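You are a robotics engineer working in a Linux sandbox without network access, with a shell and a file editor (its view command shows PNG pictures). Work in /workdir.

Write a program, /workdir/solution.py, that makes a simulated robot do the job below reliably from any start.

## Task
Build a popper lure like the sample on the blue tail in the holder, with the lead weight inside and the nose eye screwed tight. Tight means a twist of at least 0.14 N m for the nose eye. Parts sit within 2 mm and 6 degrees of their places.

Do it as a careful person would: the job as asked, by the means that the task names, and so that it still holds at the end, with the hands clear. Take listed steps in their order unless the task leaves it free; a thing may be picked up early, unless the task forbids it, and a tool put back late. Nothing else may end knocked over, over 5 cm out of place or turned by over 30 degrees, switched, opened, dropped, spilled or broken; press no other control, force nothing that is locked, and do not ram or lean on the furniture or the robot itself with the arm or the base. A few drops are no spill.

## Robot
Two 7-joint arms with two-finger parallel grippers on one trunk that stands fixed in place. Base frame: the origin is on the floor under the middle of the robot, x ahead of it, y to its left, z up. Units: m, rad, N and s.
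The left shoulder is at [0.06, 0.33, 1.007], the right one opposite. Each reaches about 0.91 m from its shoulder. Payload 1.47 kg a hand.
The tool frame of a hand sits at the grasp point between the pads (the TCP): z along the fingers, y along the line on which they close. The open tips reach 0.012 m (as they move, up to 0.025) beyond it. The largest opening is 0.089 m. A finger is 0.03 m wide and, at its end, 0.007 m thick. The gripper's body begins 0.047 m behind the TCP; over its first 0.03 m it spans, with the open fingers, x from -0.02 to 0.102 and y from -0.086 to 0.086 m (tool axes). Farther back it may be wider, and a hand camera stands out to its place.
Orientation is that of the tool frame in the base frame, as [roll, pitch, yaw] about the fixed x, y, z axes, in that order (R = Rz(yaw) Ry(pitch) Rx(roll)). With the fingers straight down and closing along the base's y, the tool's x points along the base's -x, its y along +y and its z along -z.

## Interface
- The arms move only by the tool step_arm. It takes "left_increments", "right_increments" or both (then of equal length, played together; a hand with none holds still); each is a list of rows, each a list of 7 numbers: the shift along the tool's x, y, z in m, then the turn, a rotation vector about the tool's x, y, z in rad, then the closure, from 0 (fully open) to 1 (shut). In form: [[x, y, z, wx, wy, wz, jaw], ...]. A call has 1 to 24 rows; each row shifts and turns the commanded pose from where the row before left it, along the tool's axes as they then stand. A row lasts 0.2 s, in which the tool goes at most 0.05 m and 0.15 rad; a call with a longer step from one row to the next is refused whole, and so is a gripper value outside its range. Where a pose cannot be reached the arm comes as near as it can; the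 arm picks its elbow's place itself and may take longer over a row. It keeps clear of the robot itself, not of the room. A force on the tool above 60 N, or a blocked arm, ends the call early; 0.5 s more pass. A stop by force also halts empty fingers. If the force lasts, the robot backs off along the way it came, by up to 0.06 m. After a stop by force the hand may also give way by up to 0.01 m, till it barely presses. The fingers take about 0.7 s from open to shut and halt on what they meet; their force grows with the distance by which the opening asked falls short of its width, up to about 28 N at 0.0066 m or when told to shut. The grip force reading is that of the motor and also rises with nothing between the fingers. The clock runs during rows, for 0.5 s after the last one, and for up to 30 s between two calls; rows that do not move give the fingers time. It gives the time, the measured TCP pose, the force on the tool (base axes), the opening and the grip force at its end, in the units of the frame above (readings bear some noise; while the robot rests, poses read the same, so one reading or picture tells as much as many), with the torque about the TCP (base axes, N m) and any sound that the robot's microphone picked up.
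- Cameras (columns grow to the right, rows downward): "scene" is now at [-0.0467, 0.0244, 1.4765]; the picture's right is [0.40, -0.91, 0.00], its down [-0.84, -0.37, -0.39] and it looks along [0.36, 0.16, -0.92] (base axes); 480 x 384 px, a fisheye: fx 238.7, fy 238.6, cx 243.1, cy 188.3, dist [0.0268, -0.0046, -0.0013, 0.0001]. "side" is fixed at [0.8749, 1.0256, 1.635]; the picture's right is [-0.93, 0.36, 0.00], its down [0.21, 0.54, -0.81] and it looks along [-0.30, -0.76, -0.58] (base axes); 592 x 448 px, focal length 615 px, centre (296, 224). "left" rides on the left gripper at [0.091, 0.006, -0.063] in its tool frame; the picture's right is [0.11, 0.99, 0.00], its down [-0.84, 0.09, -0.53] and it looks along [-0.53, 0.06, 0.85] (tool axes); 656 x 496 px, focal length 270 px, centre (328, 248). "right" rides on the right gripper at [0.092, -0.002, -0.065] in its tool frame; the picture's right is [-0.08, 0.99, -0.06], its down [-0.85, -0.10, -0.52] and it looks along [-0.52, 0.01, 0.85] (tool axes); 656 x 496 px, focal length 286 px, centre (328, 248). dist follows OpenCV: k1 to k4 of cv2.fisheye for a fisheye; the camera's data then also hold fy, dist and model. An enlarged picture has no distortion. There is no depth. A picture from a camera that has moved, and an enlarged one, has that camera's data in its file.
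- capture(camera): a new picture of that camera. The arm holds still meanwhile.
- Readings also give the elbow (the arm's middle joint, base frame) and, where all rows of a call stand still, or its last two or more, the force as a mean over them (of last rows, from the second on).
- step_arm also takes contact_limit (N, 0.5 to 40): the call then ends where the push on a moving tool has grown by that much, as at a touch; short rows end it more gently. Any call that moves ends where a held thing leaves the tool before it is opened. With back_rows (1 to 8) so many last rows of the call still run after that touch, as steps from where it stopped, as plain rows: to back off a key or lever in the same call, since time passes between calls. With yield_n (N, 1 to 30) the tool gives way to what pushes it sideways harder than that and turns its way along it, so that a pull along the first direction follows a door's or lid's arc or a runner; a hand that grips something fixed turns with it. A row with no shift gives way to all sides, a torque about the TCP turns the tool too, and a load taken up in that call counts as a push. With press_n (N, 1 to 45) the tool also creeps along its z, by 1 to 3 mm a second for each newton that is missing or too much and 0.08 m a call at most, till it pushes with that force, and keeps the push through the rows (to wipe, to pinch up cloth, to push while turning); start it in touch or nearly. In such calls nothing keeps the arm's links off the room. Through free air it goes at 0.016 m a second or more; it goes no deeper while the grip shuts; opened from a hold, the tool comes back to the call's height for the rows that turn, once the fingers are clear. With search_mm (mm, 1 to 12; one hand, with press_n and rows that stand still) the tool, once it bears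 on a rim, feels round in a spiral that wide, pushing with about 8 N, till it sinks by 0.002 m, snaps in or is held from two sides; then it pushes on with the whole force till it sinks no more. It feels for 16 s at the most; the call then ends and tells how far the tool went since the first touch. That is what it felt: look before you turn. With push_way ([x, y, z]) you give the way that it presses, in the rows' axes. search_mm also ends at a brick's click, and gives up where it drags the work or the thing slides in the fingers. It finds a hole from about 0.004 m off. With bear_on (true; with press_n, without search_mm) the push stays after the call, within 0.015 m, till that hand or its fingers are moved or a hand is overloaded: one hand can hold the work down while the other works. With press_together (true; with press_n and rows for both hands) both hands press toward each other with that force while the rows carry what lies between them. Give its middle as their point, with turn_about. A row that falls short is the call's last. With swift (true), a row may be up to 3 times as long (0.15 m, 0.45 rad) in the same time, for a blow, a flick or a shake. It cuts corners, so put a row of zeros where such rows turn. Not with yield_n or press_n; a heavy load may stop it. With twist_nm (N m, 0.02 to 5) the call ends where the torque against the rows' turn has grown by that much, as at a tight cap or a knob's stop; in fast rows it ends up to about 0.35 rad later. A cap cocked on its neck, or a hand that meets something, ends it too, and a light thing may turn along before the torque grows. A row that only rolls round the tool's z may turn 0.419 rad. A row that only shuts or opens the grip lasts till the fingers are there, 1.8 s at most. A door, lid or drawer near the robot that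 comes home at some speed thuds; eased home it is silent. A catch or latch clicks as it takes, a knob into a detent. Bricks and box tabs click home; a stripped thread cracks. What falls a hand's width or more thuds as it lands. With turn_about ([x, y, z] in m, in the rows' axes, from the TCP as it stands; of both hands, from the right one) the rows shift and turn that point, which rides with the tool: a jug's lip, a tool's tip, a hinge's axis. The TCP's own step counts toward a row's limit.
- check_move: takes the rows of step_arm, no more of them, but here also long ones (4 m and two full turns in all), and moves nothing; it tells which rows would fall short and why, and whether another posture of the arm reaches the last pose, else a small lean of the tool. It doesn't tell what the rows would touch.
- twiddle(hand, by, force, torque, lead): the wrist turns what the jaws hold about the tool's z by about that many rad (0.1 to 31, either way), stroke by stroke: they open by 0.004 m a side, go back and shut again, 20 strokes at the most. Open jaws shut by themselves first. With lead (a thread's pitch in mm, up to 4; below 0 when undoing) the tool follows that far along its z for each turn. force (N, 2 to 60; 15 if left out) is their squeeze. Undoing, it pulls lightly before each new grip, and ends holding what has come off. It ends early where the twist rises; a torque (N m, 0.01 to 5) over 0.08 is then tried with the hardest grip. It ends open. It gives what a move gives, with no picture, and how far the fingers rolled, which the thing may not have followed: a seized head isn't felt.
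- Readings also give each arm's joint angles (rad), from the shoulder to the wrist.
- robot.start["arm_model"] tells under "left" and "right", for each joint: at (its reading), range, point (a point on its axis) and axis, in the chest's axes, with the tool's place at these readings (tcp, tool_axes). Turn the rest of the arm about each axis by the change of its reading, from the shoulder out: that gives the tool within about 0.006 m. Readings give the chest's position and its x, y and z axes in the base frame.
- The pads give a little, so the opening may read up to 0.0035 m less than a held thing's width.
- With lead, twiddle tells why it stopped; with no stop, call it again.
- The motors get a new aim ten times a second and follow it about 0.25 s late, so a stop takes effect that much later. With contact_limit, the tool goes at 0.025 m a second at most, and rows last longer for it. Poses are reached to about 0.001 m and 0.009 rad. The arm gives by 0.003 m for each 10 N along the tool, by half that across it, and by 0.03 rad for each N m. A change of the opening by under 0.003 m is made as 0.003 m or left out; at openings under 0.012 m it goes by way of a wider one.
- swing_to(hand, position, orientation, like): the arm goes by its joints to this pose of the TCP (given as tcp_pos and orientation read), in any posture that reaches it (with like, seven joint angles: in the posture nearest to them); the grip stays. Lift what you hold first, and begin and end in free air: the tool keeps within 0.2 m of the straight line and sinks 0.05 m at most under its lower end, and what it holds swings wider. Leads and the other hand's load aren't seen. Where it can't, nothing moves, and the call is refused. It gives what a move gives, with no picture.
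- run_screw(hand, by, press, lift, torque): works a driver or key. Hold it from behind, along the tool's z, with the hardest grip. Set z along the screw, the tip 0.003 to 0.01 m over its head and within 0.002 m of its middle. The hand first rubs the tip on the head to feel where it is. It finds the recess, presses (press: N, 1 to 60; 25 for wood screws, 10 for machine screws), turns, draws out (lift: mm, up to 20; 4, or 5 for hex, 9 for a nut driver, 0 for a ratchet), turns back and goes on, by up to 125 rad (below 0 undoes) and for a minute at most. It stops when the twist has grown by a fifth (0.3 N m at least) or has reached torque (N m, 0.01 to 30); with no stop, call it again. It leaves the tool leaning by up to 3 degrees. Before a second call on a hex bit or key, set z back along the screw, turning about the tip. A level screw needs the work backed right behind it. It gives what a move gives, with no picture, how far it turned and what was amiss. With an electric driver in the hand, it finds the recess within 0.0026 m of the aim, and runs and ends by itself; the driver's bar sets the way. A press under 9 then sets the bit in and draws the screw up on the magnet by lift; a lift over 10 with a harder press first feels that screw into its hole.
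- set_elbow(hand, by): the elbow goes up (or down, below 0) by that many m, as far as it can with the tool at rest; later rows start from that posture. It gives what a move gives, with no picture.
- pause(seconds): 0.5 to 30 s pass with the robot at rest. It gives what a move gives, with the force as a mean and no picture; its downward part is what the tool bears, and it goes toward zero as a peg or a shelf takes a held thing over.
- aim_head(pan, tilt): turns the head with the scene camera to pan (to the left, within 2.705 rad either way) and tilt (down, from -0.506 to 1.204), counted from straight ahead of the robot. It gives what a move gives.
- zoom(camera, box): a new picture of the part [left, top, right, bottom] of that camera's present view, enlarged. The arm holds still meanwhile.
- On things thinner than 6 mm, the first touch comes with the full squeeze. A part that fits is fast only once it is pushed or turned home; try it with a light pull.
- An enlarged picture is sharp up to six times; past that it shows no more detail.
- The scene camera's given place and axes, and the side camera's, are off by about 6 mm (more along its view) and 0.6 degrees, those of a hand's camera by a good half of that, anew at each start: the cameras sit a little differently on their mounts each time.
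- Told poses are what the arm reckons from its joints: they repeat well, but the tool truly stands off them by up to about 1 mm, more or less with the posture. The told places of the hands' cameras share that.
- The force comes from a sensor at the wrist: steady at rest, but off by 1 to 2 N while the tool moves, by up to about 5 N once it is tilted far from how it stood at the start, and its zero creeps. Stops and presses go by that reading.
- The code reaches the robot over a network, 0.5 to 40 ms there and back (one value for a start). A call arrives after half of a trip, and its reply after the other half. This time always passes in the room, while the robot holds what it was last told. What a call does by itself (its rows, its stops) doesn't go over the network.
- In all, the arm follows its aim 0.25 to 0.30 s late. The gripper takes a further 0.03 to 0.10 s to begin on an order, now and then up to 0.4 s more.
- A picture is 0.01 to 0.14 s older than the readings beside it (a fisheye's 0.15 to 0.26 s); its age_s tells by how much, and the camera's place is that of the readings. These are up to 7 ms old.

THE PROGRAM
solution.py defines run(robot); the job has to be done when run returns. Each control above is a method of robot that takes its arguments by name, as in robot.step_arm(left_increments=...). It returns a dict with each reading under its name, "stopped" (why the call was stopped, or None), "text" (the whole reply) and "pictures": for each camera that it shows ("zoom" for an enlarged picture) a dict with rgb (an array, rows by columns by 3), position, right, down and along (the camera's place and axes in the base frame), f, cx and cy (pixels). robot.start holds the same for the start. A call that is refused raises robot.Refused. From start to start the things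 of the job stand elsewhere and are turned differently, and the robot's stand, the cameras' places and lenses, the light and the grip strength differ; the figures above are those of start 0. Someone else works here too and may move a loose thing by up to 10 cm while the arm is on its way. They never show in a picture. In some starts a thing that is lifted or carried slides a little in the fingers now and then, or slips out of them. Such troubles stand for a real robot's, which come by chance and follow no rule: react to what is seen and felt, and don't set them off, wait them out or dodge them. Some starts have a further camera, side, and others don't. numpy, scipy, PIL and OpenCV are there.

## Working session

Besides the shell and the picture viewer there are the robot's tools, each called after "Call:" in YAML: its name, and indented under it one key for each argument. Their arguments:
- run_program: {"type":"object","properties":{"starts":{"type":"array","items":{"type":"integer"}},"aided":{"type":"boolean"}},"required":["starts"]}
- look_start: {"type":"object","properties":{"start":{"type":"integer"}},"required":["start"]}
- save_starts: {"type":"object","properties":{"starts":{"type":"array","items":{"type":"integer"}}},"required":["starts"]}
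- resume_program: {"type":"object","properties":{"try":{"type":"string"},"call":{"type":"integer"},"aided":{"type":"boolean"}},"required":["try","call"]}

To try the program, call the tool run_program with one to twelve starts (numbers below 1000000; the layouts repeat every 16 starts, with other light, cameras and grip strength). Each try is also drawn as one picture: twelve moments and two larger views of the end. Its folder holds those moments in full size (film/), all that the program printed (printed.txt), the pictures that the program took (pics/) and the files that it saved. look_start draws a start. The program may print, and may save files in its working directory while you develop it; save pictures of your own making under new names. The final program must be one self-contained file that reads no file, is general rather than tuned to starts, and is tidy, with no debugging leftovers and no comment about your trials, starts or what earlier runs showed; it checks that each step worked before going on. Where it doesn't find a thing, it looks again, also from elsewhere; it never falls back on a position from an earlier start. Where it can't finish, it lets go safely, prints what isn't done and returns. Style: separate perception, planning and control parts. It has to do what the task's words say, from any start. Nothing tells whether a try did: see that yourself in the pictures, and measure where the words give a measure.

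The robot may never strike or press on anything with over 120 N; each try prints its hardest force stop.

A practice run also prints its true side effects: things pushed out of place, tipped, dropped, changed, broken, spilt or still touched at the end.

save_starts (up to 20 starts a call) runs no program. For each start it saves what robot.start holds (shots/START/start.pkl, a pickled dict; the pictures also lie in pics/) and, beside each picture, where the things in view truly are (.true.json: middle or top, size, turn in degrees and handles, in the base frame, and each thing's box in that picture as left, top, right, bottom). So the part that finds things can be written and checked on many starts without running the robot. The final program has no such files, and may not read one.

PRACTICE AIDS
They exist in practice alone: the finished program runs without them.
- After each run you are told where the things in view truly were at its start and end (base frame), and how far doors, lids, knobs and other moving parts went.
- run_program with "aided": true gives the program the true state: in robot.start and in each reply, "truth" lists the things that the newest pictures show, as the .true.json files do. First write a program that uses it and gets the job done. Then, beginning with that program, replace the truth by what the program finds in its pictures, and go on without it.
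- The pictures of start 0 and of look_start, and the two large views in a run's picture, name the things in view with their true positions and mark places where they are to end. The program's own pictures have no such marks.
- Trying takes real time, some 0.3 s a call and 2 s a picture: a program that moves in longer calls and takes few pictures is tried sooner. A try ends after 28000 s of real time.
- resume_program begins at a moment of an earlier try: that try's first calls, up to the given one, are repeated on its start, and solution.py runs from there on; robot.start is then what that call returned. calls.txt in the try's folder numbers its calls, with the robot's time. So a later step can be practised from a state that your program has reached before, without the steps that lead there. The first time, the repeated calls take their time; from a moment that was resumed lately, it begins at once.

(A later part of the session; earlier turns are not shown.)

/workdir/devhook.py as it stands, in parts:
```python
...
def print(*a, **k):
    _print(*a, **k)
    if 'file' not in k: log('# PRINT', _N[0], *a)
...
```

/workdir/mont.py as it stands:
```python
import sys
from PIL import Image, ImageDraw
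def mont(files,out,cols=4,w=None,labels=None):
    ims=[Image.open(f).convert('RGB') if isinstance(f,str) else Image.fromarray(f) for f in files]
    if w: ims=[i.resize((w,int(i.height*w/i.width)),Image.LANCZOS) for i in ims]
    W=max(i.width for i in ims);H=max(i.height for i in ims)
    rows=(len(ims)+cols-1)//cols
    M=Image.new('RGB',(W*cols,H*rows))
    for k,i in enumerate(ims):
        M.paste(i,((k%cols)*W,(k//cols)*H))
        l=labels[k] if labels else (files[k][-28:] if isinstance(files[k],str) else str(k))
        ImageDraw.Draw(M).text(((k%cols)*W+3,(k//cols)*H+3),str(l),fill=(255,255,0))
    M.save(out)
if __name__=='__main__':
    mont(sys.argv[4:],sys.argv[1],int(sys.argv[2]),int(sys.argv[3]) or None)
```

```bash
cd /workdir && cat src/p2* src/p3*; sed -n 50,72p src/p4*; cat devhook.py t1.py
```

```text
# =============================================================================
# Perception
# =============================================================================

class View:
    """A pinhole picture with its camera's pose. `mount` corrects the pose that the robot tells."""

    def __init__(self, picture, mount=Pose()):
        axes = np.array([picture["right"], picture["down"], picture["along"]]).T
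        self.told = Pose(picture["position"], Rotation.from_matrix(axes).as_matrix())
        self.camera = self.told * mount
        self.f = picture["f"]
        self.centre = np.array([picture["cx"], picture["cy"]]) - 0.5
        self.rgb = picture["rgb"]
        self.size = np.array(self.rgb.shape[1::-1])
        self.smooth = cv2.GaussianBlur(self.rgb.astype(np.float32), (0, 0), 1.0)
        self.clear = np.ones(self.rgb.shape[:2], np.uint8)
        self.fields = {}

    def project(self, points):
        local = (np.asarray(points) - self.camera.p) @ self.camera.R
        return self.centre + self.f * local[..., :2] / np.maximum(local[..., 2:], 1e-3)

    def ray(self, pixel):
        return self.camera.R @ np.append((pixel - self.centre) / self.f, 1.0)

    def on_plane(self, pixel, point, normal=UP):
        ray = self.ray(pixel)
        return self.camera.p + ray * ((point - self.camera.p) @ normal) / (ray @ normal)

    def pixels_per_metre(self, point):
        return self.f / max((point - self.camera.p) @ self.camera.axis, 1e-3)

    def without(self, clouds):
        """The same view, blind to the things that these points outline."""
        view = copy(self)
        view.clear = self.clear.copy()
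        for cloud in clouds:
            hull = cv2.convexHull(np.clip(self.project(cloud), -2e4, 2e4).astype(np.int32))
            cv2.fillConvexPoly(view.clear, hull, 0)
        return view

    def shows(self, pixels):
        inside = np.all((pixels > 2) & (pixels < self.size - 3), axis=-1)
        index = np.clip(pixels, 0, self.size - 1).astype(int)
        return inside & (self.clear[index[..., 1], index[..., 0]] > 0)

    def colours(self, pixels):
        grid = np.asarray(pixels, np.float32)
        return cv2.remap(self.smooth, grid, None, cv2.INTER_LINEAR, borderMode=cv2.BORDER_REPLICATE)

    def edge_field(self, step):
        """Edge directions as vectors at twice their angle, one for each step x step pixels."""
        if step not in self.fields:
            fine = max(step // 2, 1)
            image = self.smooth if step == 1 else cv2.GaussianBlur(self.smooth, (0, 0), 0.5 * fine)
            gradient = (cv2.Sobel(image, -1, 1, 0) + 1j * cv2.Sobel(image, -1, 0, 1)) / 8
            tensor = (gradient ** 2).mean(2)
            floor = (1.5 + 0.025 * image.mean(2)) ** 2 / fine
            field = tensor / (np.abs(tensor) + floor)
            self.fields[step] = cv2.GaussianBlur(np.dstack([field.real, field.imag]), (0, 0), 0.5 * step)
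        return self.fields[step][::step, ::step] * self.clear[::step, ::step, None]

    def outline(self, shape, pose):
        """The thing's edge points in its own frame, their pixels and their normals in the picture."""
        points, tangents = shape.outline(pose.inverse()(self.camera.p))
        pixels = self.project(pose(points))
        along = unit(self.project(pose(points + 1e-5 * tangents)) - pixels)
        return points, pixels, along[:, ::-1] * [1, -1]


def slide_outline(view, shape, pose, reach, grain, normal=UP):
    """Slides the thing in a plane by up to `reach` to where its outline lies best on edges.

    Returns the score and the pose.
    """
    scale = view.pixels_per_metre(pose.p)
    step = max(int(round(grain * scale)), 1)
    span = int(reach * scale / step) + 1
    points, pixels, normals = view.outline(shape, pose)
    near = np.all(np.abs(pixels - view.size / 2) < view.size / 2 + span * step, axis=1)
    if not near.any():
        return 0.0, pose
    cells = np.round(pixels[near] / step).astype(int)
    corner, size = cells.min(0), np.ptp(cells, axis=0) + 1
    x, y = normals[near].T
    template = np.zeros((size[1], size[0], 2), np.float32)
    np.add.at(template, tuple((cells - corner).T[::-1]), np.c_[x * x - y * y, 2 * x * y])
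    window = cv2.warpAffine(view.edge_field(step), np.c_[np.eye(2), span - corner], tuple(size + 2 * span))
    _, score, _, best = cv2.minMaxLoc(cv2.matchTemplate(window, template, cv2.TM_CCORR))
    middle = pose(points.mean(0))
    found = view.on_plane(view.project(middle) + step * (np.array(best) - span), middle, normal)
    return score / len(points), pose.shifted(found - middle)


def nearest_edges(view, pixels, normals, reach):
    """Offsets along the normals to the nearest clear edge, and which points have one."""
    offsets = np.arange(-int(reach) - 3, int(reach) + 4)
    grid = pixels[:, None] + normals[:, None] * offsets[:, None]
    along = (normals[:, ::-1] * [1, -1])[:, None]
    colours = np.mean([view.colours(grid + k * along) for k in (-2, 0, 2)], axis=0)
    slope = np.linalg.norm(colours[:, 2:] - colours[:, :-2], axis=2) / 2
    left, middle, right = slope[:, :-2], slope[:, 1:-1], slope[:, 2:]
    peak = (middle > left) & (middle >= right) & (middle > 2.5)
    merit = np.where(peak, np.sqrt(middle) * np.exp(-(offsets[2:-2] / reach) ** 2), 0)
    best = np.arange(len(pixels)), merit.argmax(1)
    bend = np.minimum(left[best] - 2 * middle[best] + right[best], -1e-6)
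    found = offsets[2:-2][best[1]] + np.clip(0.5 * (left[best] - right[best]) / bend, -1, 1)
    return found, peak[best]


def fit_outline(view, shape, pose, shift, turn=0, pivot=(0, 0, 0), reach=1.2 * MM):
    """Settles the outline on the picture's edges.

    `shift` and `turn` tell by base axis how far the pose may plausibly be off, about the thing's point `pivot`.
    Returns the share of the outline that lies on edges, and the pose.
    """
    about = pose(pivot)
    scale = view.pixels_per_metre(about)

    def placed(x):
        return pose.turned(x[3:] * turn, about).shifted(x[:3] * shift)

    x = np.zeros(6)
    for shrink in (1, 1, 0.7, 0.5, 0.35, 0.25, 0.2, 0.2):
        points, pixels, normals = view.outline(shape, placed(x))
        seen = view.shows(pixels)
        if seen.sum() < max(12, 0.4 * len(seen)):
            return 0.0, pose
        points, pixels, normals = points[seen], pixels[seen], normals[seen]
        window = np.clip(shrink * reach * scale, 2.5, 30)
        offsets, found = nearest_edges(view, pixels, normals, window)
        moved = [view.project(placed(x + 1e-3 * e)(points)) - pixels for e in np.eye(6)]
        jacobian = np.sum(np.array(moved) * normals, axis=2).T / 1e-3
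        spread = 0.3 * window
        weights = found / (1 + (offsets / spread) ** 2) ** 2 / (2 * spread) ** 2
        x += np.linalg.solve(np.eye(6) + (jacobian.T * weights) @ jacobian, jacobian.T @ (weights * offsets) - x)
    return np.mean(found & (np.abs(offsets) < 1.3)), placed(x)


SURE_MATCH, GOOD_MATCH, FAIR_MATCH = 0.6, 0.46, 0.35


def best(finds):
    """The (score, pose) pair with the highest score."""
    return max(finds, key=lambda find: find[0])


def distinct(finds, count):
    """The best poses that lie apart from each other."""
    kept = []
    for _, pose in sorted(finds, key=lambda find: -find[0]):
        if all(np.linalg.norm((pose.p - other.p)[:2]) > 30 * MM for other in kept):
            kept.append(pose)
    return kept[:count]


def cell_middles(view, height, cols, rows):
    """Where the middles of a grid over the picture lie at a height, and how far each cell reaches."""
    for cell in product(range(cols), range(rows)):
        spot = view.on_plane((np.array(cell) + 0.5) * view.size / [cols, rows], height * UP)
        yield spot, 0.55 * max(view.size / [cols, rows]) / view.pixels_per_metre(spot)


def red_and_blue(view, points):
    """The shares of the points that look red and that look blue."""
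    red, green, blue = view.colours(view.project(points)[None])[0].T
    return np.mean(red > 2 * np.maximum(green, blue)), np.mean(blue > 1.12 * red + 5)


def tail_guesses(view):
    """Places where the top of the tail may be, at any height of a work bench."""
    finds = [slide_outline(view, TAIL, Pose(spot), reach, 1.2 * MM)
             for height in np.arange(0.80, 0.95, 0.015) for spot, reach in cell_middles(view, height, 3, 2)]
    return distinct([(score * (1 + red_and_blue(view, pose(TAIL.cloud))[1]), pose) for score, pose in finds], 4)


def confirm_tail(view, guess):
    """The pose of the top of the tail, if the close view shows it there."""
    sight = unit(guess.p - view.camera.p)
    _, pose = best(slide_outline(view, TAIL, guess.shifted(depth * sight), 5 * MM, 0.5 * MM)
                   for depth in np.arange(-72, 73, 6) * MM)
    support, pose = fit_outline(view, TAIL, pose, 10 * MM)
    return pose if support > 0.7 and red_and_blue(view, pose(TAIL.cloud))[1] > 0.1 else None


def sight_wire(top_view, tip_view, tail):
    """Both ends of the wire, each as a view and the place where it shows them, or None."""
    _, top = slide_outline(top_view, TAIL, tail, 18 * MM, 0.7 * MM)
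    top_support, top = fit_outline(top_view, TAIL_RIM, top, 10 * MM, reach=1.5 * MM)
    _, tip = slide_outline(tip_view, WIRE_END, top.shifted(WIRE_LENGTH * UP), 3 * MM, 0.08 * MM)
    tip_support, tip = fit_outline(tip_view, WIRE_END, tip, 10 * MM * LEVEL, reach=0.3 * MM)
    return [(top_view, top.p), (tip_view, tip.p)] if min(top_support, tip_support) > 0.5 else None


def solve_mount(sightings, tail):
    """How the camera truly sits on the hand, and where the wire's tip is for that arm."""
    def misfit(x):
        mount, errors = Pose(x[:3], rotation(x[3:6])), [x[:3] / (4 * MM), x[3:6] / 0.006]
        for sighting in sightings:
            for (view, end), point, depth_weight in zip(sighting, (x[6:9], x[9:12]), (1 / (0.3 * MM), 0)):
                seen, due = view.camera.inverse()(end), (view.told * mount).inverse()(point)
                errors += [(seen[:2] * due[2] / seen[2] - due[:2]) / (0.1 * MM),
                           [(seen[2] * (1 + x[12]) - due[2]) * depth_weight]]
        return np.concatenate(errors + [[x[12] / 0.005]])

    start = np.r_[np.zeros(6), tail.p, tail.p + WIRE_LENGTH * UP, 0]
    rough = least_squares(misfit, start, loss="soft_l1", f_scale=2, x_scale=1e-3).x
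    x = least_squares(misfit, rough, loss="cauchy", f_scale=2, x_scale=1e-3).x
    return Pose(x[:3], rotation(x[3:6])), x[9:12]


def find_turn(view, shape, pose, period, reach, pivot=(0, 0, 0)):
    """Finds a thing near a place, whatever its turn about the vertical."""
    return best(slide_outline(view, shape, pose.turned(angle * UP, pose(pivot)), reach, 0.6 * MM)
                for angle in np.arange(-period / 2, period / 2 + DEG, 5 * DEG))


def holder_yaw(sightings):
    """The heading of the line through the holder's two screws."""
    yaws = []
    for (view, top), _ in sightings:
        _, pose = find_turn(view, TAIL_AND_SCREWS, Pose(top), np.pi, 3 * MM)
        yaws.append(fit_outline(view, TAIL_AND_SCREWS, pose, 2 * MM, 0.1 * UP, reach=2 * MM)[1].yaw)
    return min(yaws, key=lambda yaw: np.abs(wrap(np.array(yaws) - yaw, np.pi)).sum())


def find_sample(view, tail):
    spot = tail.p + (SAMPLE_HEIGHT - TAIL_HEIGHT) * UP
    _, pose = best(slide_outline(view, SAMPLE, Pose(spot, tilted(yaw, np.pi / 2)), 0.2, 2.5 * MM)
                   for yaw in np.arange(0, 360, 4) * DEG)
    support, pose = fit_outline(view, SAMPLE, pose, 4 * MM, 0.05 * UP, reach=5 * MM)
    return pose if support > 0.7 else None


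def part_guesses(views, part, tilt, table):
    """Poses in which the part may be resting on the table with this tilt."""
    shape = COLLAR_DISC if part is COLLAR else part.shape
    yaws, grid = ([0], (4, 3)) if tilt % 180 == 0 and part is not NOSE else (range(0, 360, 15), (2, 2))
    finds = []
    for view in views:
        for spot, reach in cell_middles(view, table, *grid):
            _, pose = best(slide_outline(view, shape, part.resting(tilted(yaw * DEG, tilt * DEG), spot), reach, MM)
                           for yaw in yaws)
            score, pose = find_turn(view, shape, pose, 10 * DEG * (len(yaws) > 1), 5 * MM, part.middle)
            if has_colour(view, part, pose):
                finds.append((score, pose))
    return distinct(finds, 3)


def has_colour(view, part, pose):
    red, blue = red_and_blue(view, pose(part.shape.cloud))
    return red > 0.3 if part is HEAD else red < 0.3


def settle(view, shape, pose, shift, turn, pivot):
    """Fits the outline, and rates the match by both the nearness and the direction of the edges."""
    support, pose = fit_outline(view, shape, pose, shift, turn, pivot)
    return (support + slide_outline(view, shape, pose, 0, 0.4 * MM)[0]) / 2, pose


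def find_resting(view, part, guess, reach, turn=20 * DEG):
    """How well a part shows that rests near the guess, and its pose."""
    turn *= part in (COLLAR, NOSE) or not stands(guess)
    pivot = part.grip * UP if part is NOSE else part.middle
    _, pose = find_turn(view, part.shape, guess, turn, reach, pivot)
    _, pose = slide_outline(view, part.shape, pose, MM, 0.3 * MM)
    match, pose = settle(view, part.shape, pose, [3 * MM, 3 * MM, MM], 0.1 * UP * (turn > 0), pivot)
    return match * (abs(pose.p[2] - guess.p[2]) < 5 * MM), pose.at_height(guess.p[2])


def identify(view, part, middle, table):
    """How well a part shows whose middle seems to be at a point, whichever way it rests, and its pose."""
    finds = []
    for tilt in part.tilts:
        guess = part.resting(tilted(0, tilt * DEG), table * UP)
        guess = guess.shifted(view.on_plane(view.project(middle), guess(part.middle)) * LEVEL)
        match, pose = find_resting(view, part, guess, 14 * MM, 2 * np.pi)
        finds.append((0.9 * match if finds else match, pose))
    return best(finds)


def find_held(view, part, expected, hinge):
    """How well a part shows between the pads, and its pose. It may have slid, or tipped about the `hinge`."""
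    pivot = part.grip * UP
    unmoved = settle(view, part.shape, expected, 2 * MM, 0.03, pivot)
    sight = unit(expected(pivot) - view.camera.p)
    tipped = [expected.turned(angle * hinge, expected(pivot)) for angle in np.arange(-30, 31, 5) * DEG]
    _, pose = best(slide_outline(view, part.shape, pose.shifted(depth * sight), 10 * MM, 0.5 * MM, sight)
                   for pose in tipped for depth in np.arange(-6, 11, 2) * MM)
    match, pose = settle(view, part.shape, pose, 2 * MM, 0.05, pivot)
    return best([unmoved, (0.9 * match, pose)])


def find_tip(view, tip):
    """How well the wire's tip shows near its expected place, and where."""
    _, pose = slide_outline(view, WIRE_END, Pose(tip), 2.5 * MM, 0.08 * MM)
    support, pose = fit_outline(view, WIRE_END, pose, MM * LEVEL, reach=0.3 * MM)
    return support, pose.p


def turn_to_painted_eye(view, pose):
    """The head's pose with the turn that its painted eye shows. With none in front, they face sideways."""
    band = circle(22 * MM, PAINTED_EYE_HEIGHT, 180)
    outward, facing = unit(band * LEVEL), unit((view.camera.p - pose.p) * LEVEL)
    red, green, blue = view.colours(view.project(pose.p + band)[None])[0].T
    yellow = (green - blue > 0.3 * red + 5) & (outward @ facing > 0.4)
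    if yellow.sum() < 4:
        return Pose(pose.p).spun(heading(facing))
    pose = Pose(pose.p).spun(heading(outward[yellow].mean(0)) - np.pi / 2)
    _, pose = best(slide_outline(view, PAINTED_HEAD, pose.spun(angle), 0, 0.3 * MM)
                   for angle in np.arange(-16, 17, 2) * DEG)
    return fit_outline(view, PAINTED_HEAD, pose, MM, 0.05 * UP)[1]


def find_threaded(view, part, place):
    """How well a part shows on the wire, in its place or a little higher, and its pose."""
    facing = unit((view.camera.p - place.p) * LEVEL)
    shape = {WEIGHT: WEIGHT_TOP, NOSE: NOSE_TOP}.get(part, part.shape)
    turns = np.arange(0, part.period, 5 * DEG) if part in (COLLAR, NOSE) else [0]
    _, pose = best(slide_outline(view, shape, place.spun(angle).shifted(rise * UP), 3 * MM, 0.4 * MM, facing)
                   for angle in turns for rise in np.arange(0, 11, 5) * MM)
    match, pose = settle(view, shape, pose, [0.7 * MM, 0.7 * MM, 2 * MM], [0.01, 0.01, 0.1], part.middle)
    return match * (pose.p[2] > place.p[2] - 3 * MM), turn_to_painted_eye(view, pose) if part is HEAD else pose


class Bench:
    """What is known of the things on the bench."""

    def __init__(self, tail):
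        self.tail = tail
        self.sample = None
        self.loose = {}
        self.threaded = []
        self.bare_spots = []

    @property
    def tip(self):
        return self.tail.p + WIRE_LENGTH * UP

    @property
    def table(self):
        return self.tail.p[2] - TAIL_HEIGHT

    def place(self, part):
        return self.tail.shifted(part.seat * UP)

    def on_table(self, point):
        return np.append(point[:2], self.table)

    def resting(self, part, pose):
        return part.resting(pose.R, self.on_table(pose(part.middle)))

    def missing(self):
        """The parts whose places are not known, the easiest to see first."""
        return [part for part in (HEAD, BODY, COLLAR, WEIGHT, NOSE) if part not in [*self.loose, *self.threaded]]

    def note_tip(self, tip):
        self.tail = self.tail.shifted(tip - self.tip)

    def note_loose(self, part, pose):
        self.loose[part] = pose
        self.bare_spots.append(pose(part.middle))

    def note_sample(self, sample):
        """The first sight of the sample also settles which end of the holder the hook ring is to face."""
        if sample and not self.sample and not self.threaded and sample.axis @ self.tail.R[:, 0] < 0:
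            self.tail = self.tail.spun(np.pi)
        self.sample = sample or self.sample

    def clouds(self, but=None):
        """Points over the surface of each known thing."""
        things = {**self.loose, **{part: self.place(part) for part in self.threaded}}
        clouds = [pose(part.shape.cloud) for part, pose in things.items() if part is not but]
        clouds += [self.tail(box_cloud(HOLDER_BOX)), self.tail(TAIL.cloud), self.tip + WIRE.cloud]
        return clouds + ([self.sample(SAMPLE_CLOUD)] if self.sample else [])


        return 0.632 - np.hypot(along, np.linalg.norm(flange - along * pose.axis) - 0.076)

    def follow(self, pose, joints, free=np.ones(7)):
        """The posture for a pose that grows out of `joints`, or None."""
        joints = np.array(joints, float)
        for _ in range(40):
            tool, points, axes = self.forward(joints)
            error = np.r_[pose.p - tool.p, 0.3 * cv2.Rodrigues(pose.R @ tool.R.T)[0].ravel()]
            if np.linalg.norm(error) < 2e-4:
                return joints
            jacobian = np.c_[np.cross(axes, tool.p - points), 0.3 * axes].T * free
            step = jacobian.T @ np.linalg.solve(jacobian @ jacobian.T + 1e-4 * np.eye(6), error)
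            joints += step * min(1, 0.4 / np.abs(step).max())
        return None

    def is_easy(self, joints, floor=lambda points: 0):
        """Whether a posture is off stops and singularities, with the elbow in and the forearm over the `floor`."""
        if joints is None or np.any((joints < self.low + 0.2) | (joints > self.high - 0.2)):
            return False
        tool, points, axes = self.forward(joints)
        agility = np.linalg.svd(np.c_[np.cross(axes, tool.p - points), 0.3 * axes], compute_uv=False)[-1]
        elbow, wrist = points[3], points[5:]
        forearm = np.r_[np.linspace(elbow, wrist[0], 8), wrist[1:]]


# ---- dev ----
import pickle, time, traceback
np.set_printoptions(precision=2, suppress=True, linewidth=220)
_LOG = open('log.txt', 'a')
_N = [0]
def log(*a):
    print(*a, file=_LOG, flush=True)
_call = Link.call
def _logged(self, control, **kw):
    _N[0] += 1
    try:
        r = _call(self, control, **kw)
    except Setback as e:
        log(_N[0], 'REFUSED', e); raise
    if control in ('zoom', 'capture'):
        log(_N[0], control, kw); return r
    side = kw.get('hand') or ('left' if 'left_increments' in kw else 'right' if 'right_increments' in kw else None)
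    if side is None:
        log(_N[0], control, 'F', r['left_contact_force'], r['right_contact_force']); return r
    rows = kw.get(side + '_increments')
    d = '' if rows is None else '%d rows %s' % (len(rows), np.round(np.sum(rows, 0)[:6] * 1e3, 1))
    log(_N[0], 't%.1f' % r['time'], control[:5], side[0], d, {k: v for k, v in kw.items() if not isinstance(v, (list, str))} or '',
        '-> p', np.round(np.array(r[side + '_tcp_pos']) * 1e3, 1), 'F', r[side + '_contact_force'], 'T', r[side + '_ft_torque'],
        'w%.1f' % (r[side + '_gripper_width'] * 1e3), 'g', r[side + '_grasp_force'], (r['stopped'] or '')[:90],
        {k: v for k, v in r.items() if k not in _KEYS and 'joints allow' not in k and 'stopped in' not in k} or '')
    j = np.array(r[side + '_joint angles'])
    log('   J', j, 'E', np.round(np.array(r[side + '_elbow']) * 1e3), ('like %s off %.2f' % (np.array(kw['like']), np.abs(j - kw['like']).max())) if 'like' in kw else '')
    return r
_KEYS = set(['stopped', 'text', 'time', 'chest position', 'chest axes', 'head pan, tilt', 'pictures', 'truth'] + [s + '_' + k for s in ('left', 'right') for k in ('tcp_pos', 'orientation', 'contact_force', 'ft_torque', 'gripper_width', 'grasp_force', 'joint angles', 'elbow', 'mean force')])
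Link.call = _logged
_as_view = Hand.as_view
def _kept(self, picture):
    v = _as_view(self, picture); v.n = _N[0]
    pic = dict(picture); pic['rgb'] = cv2.imencode('.png', pic['rgb'])[1]
    with open('views.pkl', 'ab') as f:
        pickle.dump((_N[0], self.side, pic, self.mount.__dict__, self.pose.__dict__, self.width), f)
    return v
Hand.as_view = _kept

def _fmt(x):
    if isinstance(x, Pose): return 'P(%s yaw%.1f tilt%.1f)' % (np.round(x.p * 1e3, 1), x.yaw / DEG, angle_between(x.axis, UP) / DEG)
    if isinstance(x, Part): return x.name
    if isinstance(x, View): return 'v%s' % getattr(x, 'n', '')
    if isinstance(x, Kinematics): return 'LR'[int(x.outward < 0)]
    if isinstance(x, Transfer): return 'T(%s %s -> %s wire=%s)' % (_fmt(x.arm), _fmt(x.source * x.grip), _fmt(x.goal * x.grip), x.to_wire)
    if isinstance(x, (list, tuple)): return '[' + ', '.join(map(_fmt, x[:4])) + ']'
    if isinstance(x, np.ndarray): return str(np.round(x * 1e3, 1))
    if isinstance(x, (float, np.floating)): return '%.3f' % x
    return '' if isinstance(x, (Job, Planner, Hand)) else str(x)
def _traced(f, name, args=True):
    def g(*a, **k):
        t = time.process_time(); r = f(*a, **k)
        log('#', _N[0], name, *(map(_fmt, a) if args else ()), '=>', _fmt(r), '%.1fs' % (time.process_time() - t))
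        if a and isinstance(a[0], View):
            with open('fits.pkl', 'ab') as h: pickle.dump((name, [_plain(x) for x in a]), h)
        return r
    return g
def _plain(x):
    return ('view', x.n) if isinstance(x, View) else ('pose', x.__dict__) if isinstance(x, Pose) else ('part', PARTS.index(x)) if isinstance(x, Part) else ('', x)
for _n in 'confirm_tail sight_wire find_sample identify find_resting find_held find_tip find_threaded'.split():
    globals()[_n] = _traced(globals()[_n], _n)
for _n in 'solve_mount holder_yaw'.split():
    globals()[_n] = _traced(globals()[_n], _n, False)
Planner.transfer = _traced(Planner.transfer, 'transfer'); Job.stroke = _traced(Job.stroke, 'STROKE', False); Hand.lower = _traced(Hand.lower, 'lower', False)
_print = print
def print(*a, **k):
    _print(*a, **k)
    if 'file' not in k: log('# PRINT', _N[0], *a)
_run = run
def run(robot):
    t = time.time()
    try: _run(robot)
    except Exception:
        log(traceback.format_exc()); print('EXCEPTION', traceback.format_exc()[-600:])
    robot.aim_head(pan=0.0, tilt=0.75)
    log('# real time %.0f s' % (time.time() - t))
from dv import *
sys.path.insert(0,'tmp');from lay import layout
NAMES = {WEIGHT: 'lead weight', BODY: 'white lure body', COLLAR: 'silver hook collar', HEAD: 'red lure head', NOSE: 'nose eye'}
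ST=[0,1,2,3,4,5,22,7,8,57,26,11,12,13,14,31]
def world(s):
    T=layout(s);d=pickle.load(open(f'shots/{s}/start.pkl','rb'))
    table=T['lead weight']['foot_top_z'][0]
    t=T.get('blue lure tail',dict(centre=[.733,.02],yaw=-90))
    b=Bench(Pose([*t['centre'][:2],table+TAIL_HEIGHT]).spun(t['yaw']*DEG))
    b.sample=Pose(b.tail([-.03,.09,SAMPLE_HEIGHT-TAIL_HEIGHT]),tilted(t['yaw']*DEG+np.pi/2,np.pi/2))
    for p in PARTS:
        e=T[NAMES[p]];b.loose[p]=p.resting(tilted(e['yaw']*DEG,e['tilt']*DEG),b.on_table(np.array(e['centre'])))
        if p is COLLAR:b.loose[p]=b.loose[p]*Pose([-.005,0,0])
    b.bare_spots=[q.p for q in b.loose.values()]
    chest=Pose(d["chest position"], np.array(d["chest axes"]).T)
    arms=[Kinematics(d['arm_model'][x],chest) for x in('left','right')]

    return b,Planner(b,arms)
def desc(arm,tool):
    az=heading(tool.R[:,1])+np.pi/2;return '%4d/%3d'%(wrap(az-arm.bearing(tool.p))/DEG,round(np.arctan2(tool.R[2,0],-tool.R[2,2])/DEG))
def use(P,a):P.arms.sort(key=lambda x:x is not a)
if __name__=='__main__':
  for s in (map(int,sys.argv[1:]) if sys.argv[1:] else ST):
    b,P=world(s);row='%2d cal%d tab%d'%(s%16,len(list(P.wire_viewpoints())),len(list(P.table_viewpoints())))
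    for p in PARTS:
        t0=time.time()
        while True:
            t=P.transfer(p)
            if t is None: row+=' | NONE';break
            use(P,t.arm);cl=np.concatenate(b.clouds(but=p))
            row+=' | %s%s%s>%s r%2d'%('' if t.to_wire else 'RELAY','LR'[int(t.arm.outward<0)],desc(t.arm,t.source*t.grip),desc(t.arm,t.goal*t.grip),gap(t.source*t.grip,gripper_boxes(p.width+.012),cl)/MM)
            if t.to_wire:break
            b.loose[p]=t.goal
        del b.loose[p];b.threaded.append(p);row+=' %.0fs'%(time.time()-t0)
    row+=' side%s'%desc(P.arms[0],next(P.side_viewpoints()))
    k=P.stroke(NOSE,b.place(NOSE),-np.pi/2);row+=' str %s'%(k and 'LR'[int(k[0].outward<0)]+desc(*k))
    print(row.replace('  ',' ').replace('/ ','/'),flush=True)
```

```bash
cd /workdir && ls runs | tail -20; ls runs/020_start135 runs/020_start135/film; ls shots | tr '\n' ' '; grep -n "J \[" runs/020_start135/log.txt | head -12
```

```text
016_start129
016_start130
016_start131
016_start132
016_start133
017_start131
018_start131
019_start129
020_start134
020_start135
020_start136
020_start137
020_start138
020_start139
020_start140
020_start141
020_start142
020_start143
021_start138
022_start138
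runs/020_start135:
calls.txt
film
film.png
fits.pkl
log.txt
pics
printed.txt
solution.py
views.pkl

runs/020_start135/film:
00_0s.png
01_7s.png
02_12s.png
03_18s.png
04_23s.png
05_28s.png
06_28s.png
07_34s.png
08_40s.png
09_45s.png
10_51s.png
11_53s.png
0 1 10 11 12 13 14 15 16 17 18 19 2 22 25 26 29 3 31 38 4 41 42 45 47 5 54 57 58 6 61 63 7 8 9 2:   J [ 0.04 -0.89  0.    2.48 -0.02  1.03  0.04] E [-133.  337. 1233.] like [ 0.04 -0.88  0.    2.48 -0.02  1.02  0.05] off 0.01
4:   J [ 0.04 -0.89  0.    2.48 -0.02  1.02  0.04] E [-133. -338. 1233.] like [ 0.04 -0.88  0.    2.48 -0.02  1.02  0.05] off 0.01
6:   J [-0.14 -0.07  0.86  1.89 -0.45  0.87  0.95] E [  78. -292. 1302.] 
8:   J [ 0.65 -0.05  0.09  1.89 -0.52  0.9   0.99] E [  88. -303. 1302.] like [ 0.75 -0.05  0.    1.89 -0.52  0.9   1.  ] off 0.10
14:   J [ 0.57  0.43  0.03  1.34 -0.01  0.93  0.  ] E [ 201. -237. 1252.] 
16:   J [ 0.57  0.42  0.03  1.42 -0.01  0.86  0.01] E [ 201. -238. 1252.] 
22:   J [ 0.57  0.42  0.03  1.35 -0.01  0.93  0.01] E [ 201. -238. 1253.] 
24:   J [ 0.94  0.48 -0.24  1.31 -0.44  1.02  1.1 ] E [ 177. -192. 1244.] 
26:   J [ 0.77  0.47 -0.    1.29 -0.56  1.07  1.16] E [ 190. -204. 1244.] like [ 0.77  0.47  0.    1.29 -0.57  1.07  1.16] off 0.00
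28:   J [ 0.79  0.46 -0.03  1.4  -0.64  0.97  1.24] E [ 185. -206. 1247.] 
34:   J [ 0.77  0.47 -0.01  1.29 -0.56  1.07  1.16] E [ 189. -205. 1244.] 
36:   J [ 0.02  0.53  0.56  1.31  0.24  1.   -1.  ] E [ 245. -298. 1238.] 
```

View /workdir/start0/pics/000_side.png

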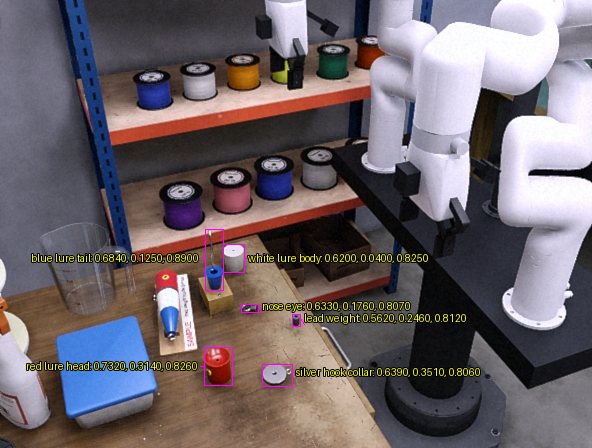

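```bash
cd /workdir && cat dv.py | head -30; cat > tmp/a1.py <<'E'
from dv import *
import os
for s in sorted(map(int,os.listdir('shots')),key=lambda s:(s%16,s)):
    d=pickle.load(open(f'shots/{s}/start.pkl','rb'))
    print('%3d %2d'%(s,s%16),*[ (x[0]+' '+str(np.round(d[x+'_joint angles'],2))+str(np.round(d[x+'_elbow'],3))+str(np.round(d[x+'_tcp_pos'],2))) for x in('right',)], 'L',np.round(d['left_tcp_pos'],2),np.round(d['left_elbow'],2))
E
OMP_NUM_THREADS=1 PYTHONPATH=. python3 tmp/a1.py
```

```text
import glob,pickle,sys,time
_src=''.join(open(f).read() for f in sorted(glob.glob('/workdir/src/p*.py')))
open('/workdir/tmp/_all.py','w').write(_src)
exec(compile(_src,'/workdir/tmp/_all.py','exec'))
from mont import mont
np.set_printoptions(precision=2,suppress=True,linewidth=200)
def draw(view,items,gamma=1):
    im=(255*(view.rgb/255.)**gamma).astype(np.uint8).copy()
    for sh,po in items:
        _,px,_=view.outline(sh,po)
        for q,s in zip(px,view.shows(px)): cv2.circle(im,(int(q[0]*16),int(q[1]*16)),20,(0,255,0) if s else (255,0,255),-1,cv2.LINE_AA,4)
    return im

def views(folder):
    out={}
    with open(folder+'/views.pkl','rb') as f:
        while True:
            try:n,side,pic,m,po,w=pickle.load(f)
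            except EOFError: break
            pic['rgb']=cv2.imdecode(pic['rgb'],1);po=Pose(**po)
            v=View(pic,Pose(**m)).without([po(box_corners(b)) for b in finger_boxes(w)]);v.n=n;v.side=side;v.tool=po;v.width=w;v.pic=pic;out[n]=v
    return out


def fits(folder,V=None):
    V=V or views(folder);out=[]
    with open(folder+'/fits.pkl','rb') as f:
        while True:
            try:name,a=pickle.load(f)
            except EOFError: breakTraceback (most recent call last):
  File "/workdir/tmp/a1.py", line 1, in <module>
    from dv import *
  File "/workdir/dv.py", line 4, in <module>
    exec(compile(_src,'/workdir/tmp/_all.py','exec'))
    ~~~~^^^^^^^^^^^^^^^^^^^^^^^^^^^^^^^^^^^^^^^^^^^^^
  File "/workdir/tmp/_all.py", line 9, in <module>
    import cv2
ModuleNotFoundError: No module named 'cv2'
```

```bash
cd /workdir && for s in 135 136 139 141 142; do echo == $s; grep -n -B3 -A1 -i "blocked" runs/020_start$s/log.txt | head -6 | cut -c1-230; done
```

```text
== 135
68-# 39 holder_yaw => 1.588 0.5s
69-40 t45.5 step_ r 4 rows [  18.3    0.   -15.     0.  -436.3    0. ]  -> p [ 573.2   70.9 1063.6] F [-0.2, -0.2, -0.5] T [0.05, -0.04, 0.05] w88.8 g 0.1  
70-   J [ 0.83  0.28 -0.06  1.6  -0.53  0.89  1.06] E [ 150. -236. 1275.] 
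71:41 t48.4 step_ r 11 rows [-108.5  391.9 -144.     9.9  -87.3  -15.6]  -> p [ 409.3 -301.1 1123.5] F [0.1, -0.5, -0.4] T [0.05, 0.0, 0.05] w88.8 g 0.1 stopped in row 11 (right hand): the arm was blocked; the commanded pose is no
72-   J [ 0.6  -0.91 -0.3   2.46 -0.46  1.08  0.47] E [ -96. -456. 1227.] 
73:# PRINT 41 Stopped: the right hand did not get to its place (stopped in row 11 (right hand): the arm was blocked; the commanded pose is now the measured one).
== 136
76-   J [ 0.97  0.26 -0.15  1.81 -1.28  0.69  1.73] E [ 137. -231. 1277.] 
77-45 t50.9 step_ r 4 rows [  21.6    0.   -17.7    0.  -436.3    0. ]  -> p [ 573.4   95.5 1079.8] F [1.1, 1.1, 1.0] T [-0.15, 0.2, -0.1] w88.8 g 0.0  
78-   J [ 0.81  0.33 -0.    1.49 -0.53  0.94  1.03] E [ 159. -226. 1268.] 
79:46 t54.5 step_ r 12 rows [-122.6  414.3 -135.8   -6.8  -87.3   10.6]  -> p [ 425.1 -257.  1118.5] F [1.1, 0.7, 0.8] T [-0.09, 0.18, -0.04] w88.8 g 0.0 stopped in row 12 (right hand): the arm was blocked (forearm on something ou
80-   J [ 0.58 -0.79 -0.22  2.43 -0.41  1.01  0.52] E [ -77. -434. 1250.] 
81:# PRINT 46 Stopped: the right hand did not get to its place (stopped in row 12 (right hand): the arm was blocked (forearm on something outside); the commanded pose is now the measured one).
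== 139
68-# 39 holder_yaw => 1.515 0.5s
69-40 t49.4 step_ r 4 rows [  17.5    0.   -14.4    0.  -436.3    0. ]  -> p [ 629.8   54.  1058.2] F [0.0, 0.3, 0.2] T [-0.03, -0.04, -0.03] w88.9 g 0.0  
70-   J [ 0.72  0.41 -0.02  1.44 -0.53  0.92  1.04] E [ 184. -223. 1256.] 
71:41 t52.1 step_ r 12 rows [-142.   383.5 -172.7   45.8  -87.3  -72. ]  -> p [ 448.4 -240.4 1111.5] F [0.0, 0.4, 0.1] T [-0.05, -0.02, -0.03] w88.9 g 0.1 stopped in row 11 (right hand): the arm was blocked; the commanded pose is 
72-   J [ 0.59 -0.68 -0.21  2.4  -0.42  0.95  0.57] E [ -55. -419. 1267.] 
73:# PRINT 41 Stopped: the right hand did not get to its place (stopped in row 11 (right hand): the arm was blocked; the commanded pose is now the measured one).
== 141
1-1 t3.7 swing l   -> p [ 399.6  319.7 1126.9] F [1.0, -0.4, -0.4] T [0.06, 0.1, 0.03] w88.8 g 0.1  
2-   J [ 0.04 -0.89  0.    2.48 -0.02  1.02  0.05] E [-134.  338. 1233.] like [ 0.04 -0.88  0.    2.48 -0.02  1.02  0.05] off 0.00
3:2 t5.3 swing r   -> p [ 368.7 -182.  1097.9] F [-0.3, 0.3, 0.0] T [-0.06, -0.03, -0.02] w88.8 g 0.1 stopped (right hand): the arm was blocked; the commanded pose is now the measured one {'the right forearm leant on something, up
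4-   J [ 0.77 -0.54 -0.24  2.17 -0.12  1.42 -2.07] E [  -8. -414. 1284.] like [ 0.04 -0.88  0.    2.48 -0.02  1.02  0.05] off 2.12
--
257-   J [ 0.96  0.21 -0.29  1.93 -1.74  0.63  2.08] E [ 135. -249. 1283.] 
== 142
66-   J [ 0.9   0.13 -0.07  1.98 -1.35  0.73  1.81] E [ 118. -262. 1291.] 
67-39 t45.7 step_ r 4 rows [  21.6    0.   -17.8    0.  -436.3    0. ]  -> p [ 547.4   57.1 1072.2] F [0.4, 0.2, 0.1] T [-0.01, 0.06, -0.01] w88.8 g 0.1  
68-   J [ 0.8   0.17 -0.01  1.71 -0.57  0.89  1.09] E [ 131. -257. 1287.] 
69:40 t48.8 step_ r 11 rows [ -91.8  377.7 -125.     7.3  -87.3  -11.6]  -> p [ 449.3 -192.7 1107. ] F [0.2, -0.1, 0.1] T [0.02, 0.02, 0.01] w88.8 g 0.1 stopped in row 9 (right hand): the arm was blocked (forearm on something outs
70-   J [ 0.66 -0.62 -0.17  2.38 -0.45  0.92  0.68] E [ -35. -416. 1276.] 
71:# PRINT 40 Stopped: the right hand did not get to its place (stopped in row 9 (right hand): the arm was blocked (forearm on something outside); the commanded pose is now the measured one).
```

```bash
cd /workdir && OMP_NUM_THREADS=1 PYTHONPATH=.:$PYTHONPATH python3 tmp/a1.py; python3 - <<'E'
import pickle,numpy as np
d=pickle.load(open('shots/0/start.pkl','rb'))
print(d['arm_model']['right'])
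E
```

```text
  0  0 r [ 0.42  0.05  0.17  1.41 -0.01  1.68 -2.56][ 0.12 -0.29  1.3 ][ 0.46 -0.07  1.17] L [0.42 0.41 1.09] [0.04 0.22 1.28]
 16  0 r [ 0.18  0.12  0.41  1.5  -0.05  1.53 -2.55][ 0.14 -0.29  1.29][ 0.49 -0.06  1.11] L [0.35 0.3  1.16] [0.02 0.51 1.24]
  1  1 r [ 1.01 -0.37 -0.33  1.9  -0.12  1.59 -2.45][ 0.04 -0.39  1.3 ][ 0.37 -0.13  1.13] L [0.41 0.22 1.12] [0.1  0.48 1.26]
 17  1 r [ 1.   -0.41 -0.34  2.06 -0.13  1.47 -2.44][ 0.04 -0.4   1.3 ][ 0.37 -0.13  1.09] L [0.35 0.18 1.16] [0.01 0.41 1.29]
  2  2 r [ 1.54 -0.61 -0.96  1.94 -0.49  1.58 -2.48][ 0.1  -0.47  1.26][ 0.45 -0.25  1.09] L [0.36 0.16 1.1 ] [0.02 0.41 1.29]
 18  2 r [ 1.06 -0.38 -0.37  1.79 -0.14  1.71 -2.45][ 0.04 -0.4   1.3 ][ 0.36 -0.15  1.17] L [0.36 0.16 1.15] [0.03 0.4  1.29]
  3  3 r [ 0.77 -0.26  0.08  1.82  0.02  1.57 -2.3 ][ 0.04 -0.34  1.3 ][ 0.32 -0.03  1.14] L [0.4  0.23 1.1 ] [0.02 0.41 1.29]
 19  3 r [ 0.73 -0.21 -0.06  1.79 -0.01  1.56 -2.47][ 0.05 -0.34  1.3 ][ 0.38 -0.08  1.13] L [0.31 0.24 1.19] [-0.01  0.45  1.27]
  4  4 r [ 1.08 -0.42 -0.39  1.78 -0.16  1.75 -2.45][ 0.04 -0.41  1.29][ 0.36 -0.16  1.19] L [0.35 0.17 1.15] [0.02 0.41 1.29]
  5  5 r [ 0.61 -0.19  0.07  1.89  0.01  1.44 -2.47][ 0.05 -0.33  1.3 ][ 0.39 -0.06  1.09] L [0.37 0.28 1.12] [0.03 0.5  1.25]
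  6  6 r [ 0.71 -0.25  0.11  1.7   0.03  1.68 -2.33][ 0.04 -0.34  1.3 ][ 0.32 -0.04  1.17] L [0.33 0.21 1.16] [0.01 0.46 1.27]
 22  6 r [ 0.73 -0.22 -0.06  1.85 -0.01  1.51 -2.47][ 0.05 -0.34  1.3 ][ 0.38 -0.08  1.12] L [0.31 0.24 1.18] [-0.02  0.45  1.27]
 38  6 r [ 0.86 -0.27 -0.2   1.82 -0.05  1.59 -2.47][ 0.05 -0.36  1.3 ][ 0.38 -0.1   1.14] L [0.35 0.18 1.15] [0.03 0.44 1.28]
 54  6 r [ 0.7  -0.21 -0.02  1.9  -0.    1.45 -2.47][ 0.05 -0.34  1.3 ][ 0.38 -0.07  1.09] L [0.38 0.26 1.11] [0.03 0.49 1.26]
  7  7 r [ 0.95 -0.33 -0.28  2.03 -0.09  1.44 -2.45][ 0.04 -0.38  1.3 ][ 0.38 -0.11  1.08] L [0.33 0.21 1.13] [0.03 0.48 1.26]
  8  8 r [ 0.81 -0.27 -0.15  1.94 -0.04  1.47 -2.47][ 0.05 -0.36  1.3 ][ 0.38 -0.09  1.1 ] L [0.4  0.29 1.13] [0.04 0.48 1.27]
  9  9 r [ 0.6  -0.13  0.07  1.59  0.01  1.68 -2.46][ 0.07 -0.32  1.3 ][ 0.39 -0.06  1.17] L [0.32 0.22 1.17] [0.01 0.46 1.27]
 25  9 r [ 0.63 -0.2   0.05  1.87  0.01  1.47 -2.47][ 0.05 -0.33  1.3 ][ 0.39 -0.07  1.1 ] L [0.37 0.27 1.13] [0.   0.44 1.28]
 41  9 r [ 0.65 -0.04  0.07  1.46  0.    1.72 -2.41][ 0.09 -0.3   1.3 ][ 0.39 -0.03  1.18] L [0.38 0.27 1.17] [0.09 0.51 1.24]
 57  9 r [ 0.79 -0.24 -0.13  1.82 -0.03  1.56 -2.47][ 0.05 -0.35  1.3 ][ 0.38 -0.09  1.13] L [0.42 0.31 1.12] [0.03 0.44 1.28]
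 10 10 r [ 1.18 -0.59 -0.44  1.85 -0.25  1.83 -2.4 ][ 0.03 -0.45  1.28][ 0.33 -0.2   1.19] L [0.36 0.15 1.11] [0.04 0.41 1.29]
 26 10 r [ 1.53 -0.58 -0.89  1.83 -0.44  1.69 -2.47][ 0.1  -0.46  1.27][ 0.44 -0.24  1.13] L [0.36 0.16 1.19] [0.04 0.4  1.29]
 42 10 r [ 1.09 -0.44 -0.4   1.78 -0.17  1.77 -2.44][ 0.04 -0.41  1.29][ 0.35 -0.17  1.19] L [0.37 0.13 1.1 ] [0.03 0.39 1.3 ]
 58 10 r [ 1.06 -0.49 -0.39  2.01 -0.18  1.59 -2.43][ 0.03 -0.42  1.29][ 0.36 -0.16  1.12] L [0.38 0.11 1.14] [0.05 0.37 1.3 ]
 11 11 r [ 1.11 -0.47 -0.42  1.95 -0.18  1.62 -2.42][ 0.04 -0.42  1.29][ 0.36 -0.15  1.14] L [0.39 0.24 1.09] [0.01 0.42 1.29]
 12 12 r [ 0.6  -0.16  0.05  1.62  0.01  1.69 -2.48][ 0.06 -0.33  1.3 ][ 0.38 -0.08  1.17] L [0.34 0.2  1.17] [0.01 0.42 1.29]
 13 13 r [ 1.06 -0.34 -0.37  1.7  -0.13  1.76 -2.46][ 0.05 -0.39  1.3 ][ 0.37 -0.14  1.19] L [0.35 0.17 1.15] [0.02 0.42 1.29]
 29 13 r [ 1.04 -0.38 -0.36  1.84 -0.13  1.66 -2.45][ 0.04 -0.39  1.3 ][ 0.37 -0.14  1.16] L [0.36 0.15 1.16] [0.05 0.42 1.29]
 45 13 r [ 0.94 -0.29 -0.27  1.75 -0.08  1.67 -2.47][ 0.05 -0.37  1.3 ][ 0.37 -0.12  1.17] L [0.35 0.17 1.11] [0.02 0.42 1.29]
 61 13 r [ 0.87 -0.3  -0.21  1.85 -0.06  1.59 -2.48][ 0.04 -0.37  1.3 ][ 0.37 -0.11  1.14] L [0.36 0.16 1.18] [0.04 0.4  1.3 ]
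 14 14 r [ 0.9  -0.31 -0.24  1.97 -0.07  1.47 -2.46][ 0.04 -0.37  1.3 ][ 0.38 -0.11  1.1 ] L [0.33 0.22 1.15] [-0.02  0.43  1.28]
 15 15 r [ 0.71 -0.19 -0.04  1.7  -0.01  1.63 -2.48][ 0.06 -0.33  1.3 ][ 0.38 -0.08  1.15] L [0.31 0.24 1.19] [0.01 0.48 1.26]
 31 15 r [ 0.04  0.13  0.53  1.4  -0.06  1.63 -2.57][ 0.14 -0.3   1.29][ 0.49 -0.08  1.14] L [0.32 0.23 1.18] [0.01 0.47 1.26]
 47 15 r [ 0.64 -0.19  0.04  1.86  0.    1.48 -2.46][ 0.06 -0.33  1.3 ][ 0.39 -0.06  1.1 ] L [0.42 0.29 1.09] [0.03 0.45 1.28]
 63 15 r [ 0.85 -0.26 -0.18  1.87 -0.04  1.53 -2.47][ 0.05 -0.36  1.3 ][ 0.38 -0.1   1.12] L [0.3  0.25 1.17] [0.02 0.51 1.24]
{'at': [0.41626, 0.04974, 0.16982, 1.40953, -0.00838, 1.6825, -2.55673], 'range': [[-3.05433, 3.05433], [-2.02458, 2.05949], [-3.05433, 3.05433], [-0.05236, 3.15905], [-3.05433, 3.05433], [-1.65806, 3.10669], [-3.05433, 3.05433]], 'point': [[0.06, -0.33, 0.0], [0.06, -0.33, 0.0], [0.0733, -0.3241, 0.2926], [0.117, -0.2951, 0.2901], [0.3939, -0.1125, 0.4054], [0.3939, -0.1125, 0.4054], [0.4573, -0.0705, 0.3085]], 'axis': [[0.0, 0.0, 1.0], [-0.4043, 0.9146, 0.0], [0.0455, 0.0201, 0.9988], [-0.5528, 0.8332, 0.0084], [0.8285, 0.5486, 0.112], [-0.5521, 0.8338, 0.0001], [0.0004, 0.0004, -1.0]], 'slides': [False, False, False, False, False, False, False], 'tcp': [0.4574, -0.0705, 0.1587], 'tool_axes': [[-1.0, 0.0, -0.0004], [0.0, 1.0, 0.0004], [0.0004, 0.0004, -1.0]]}
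```

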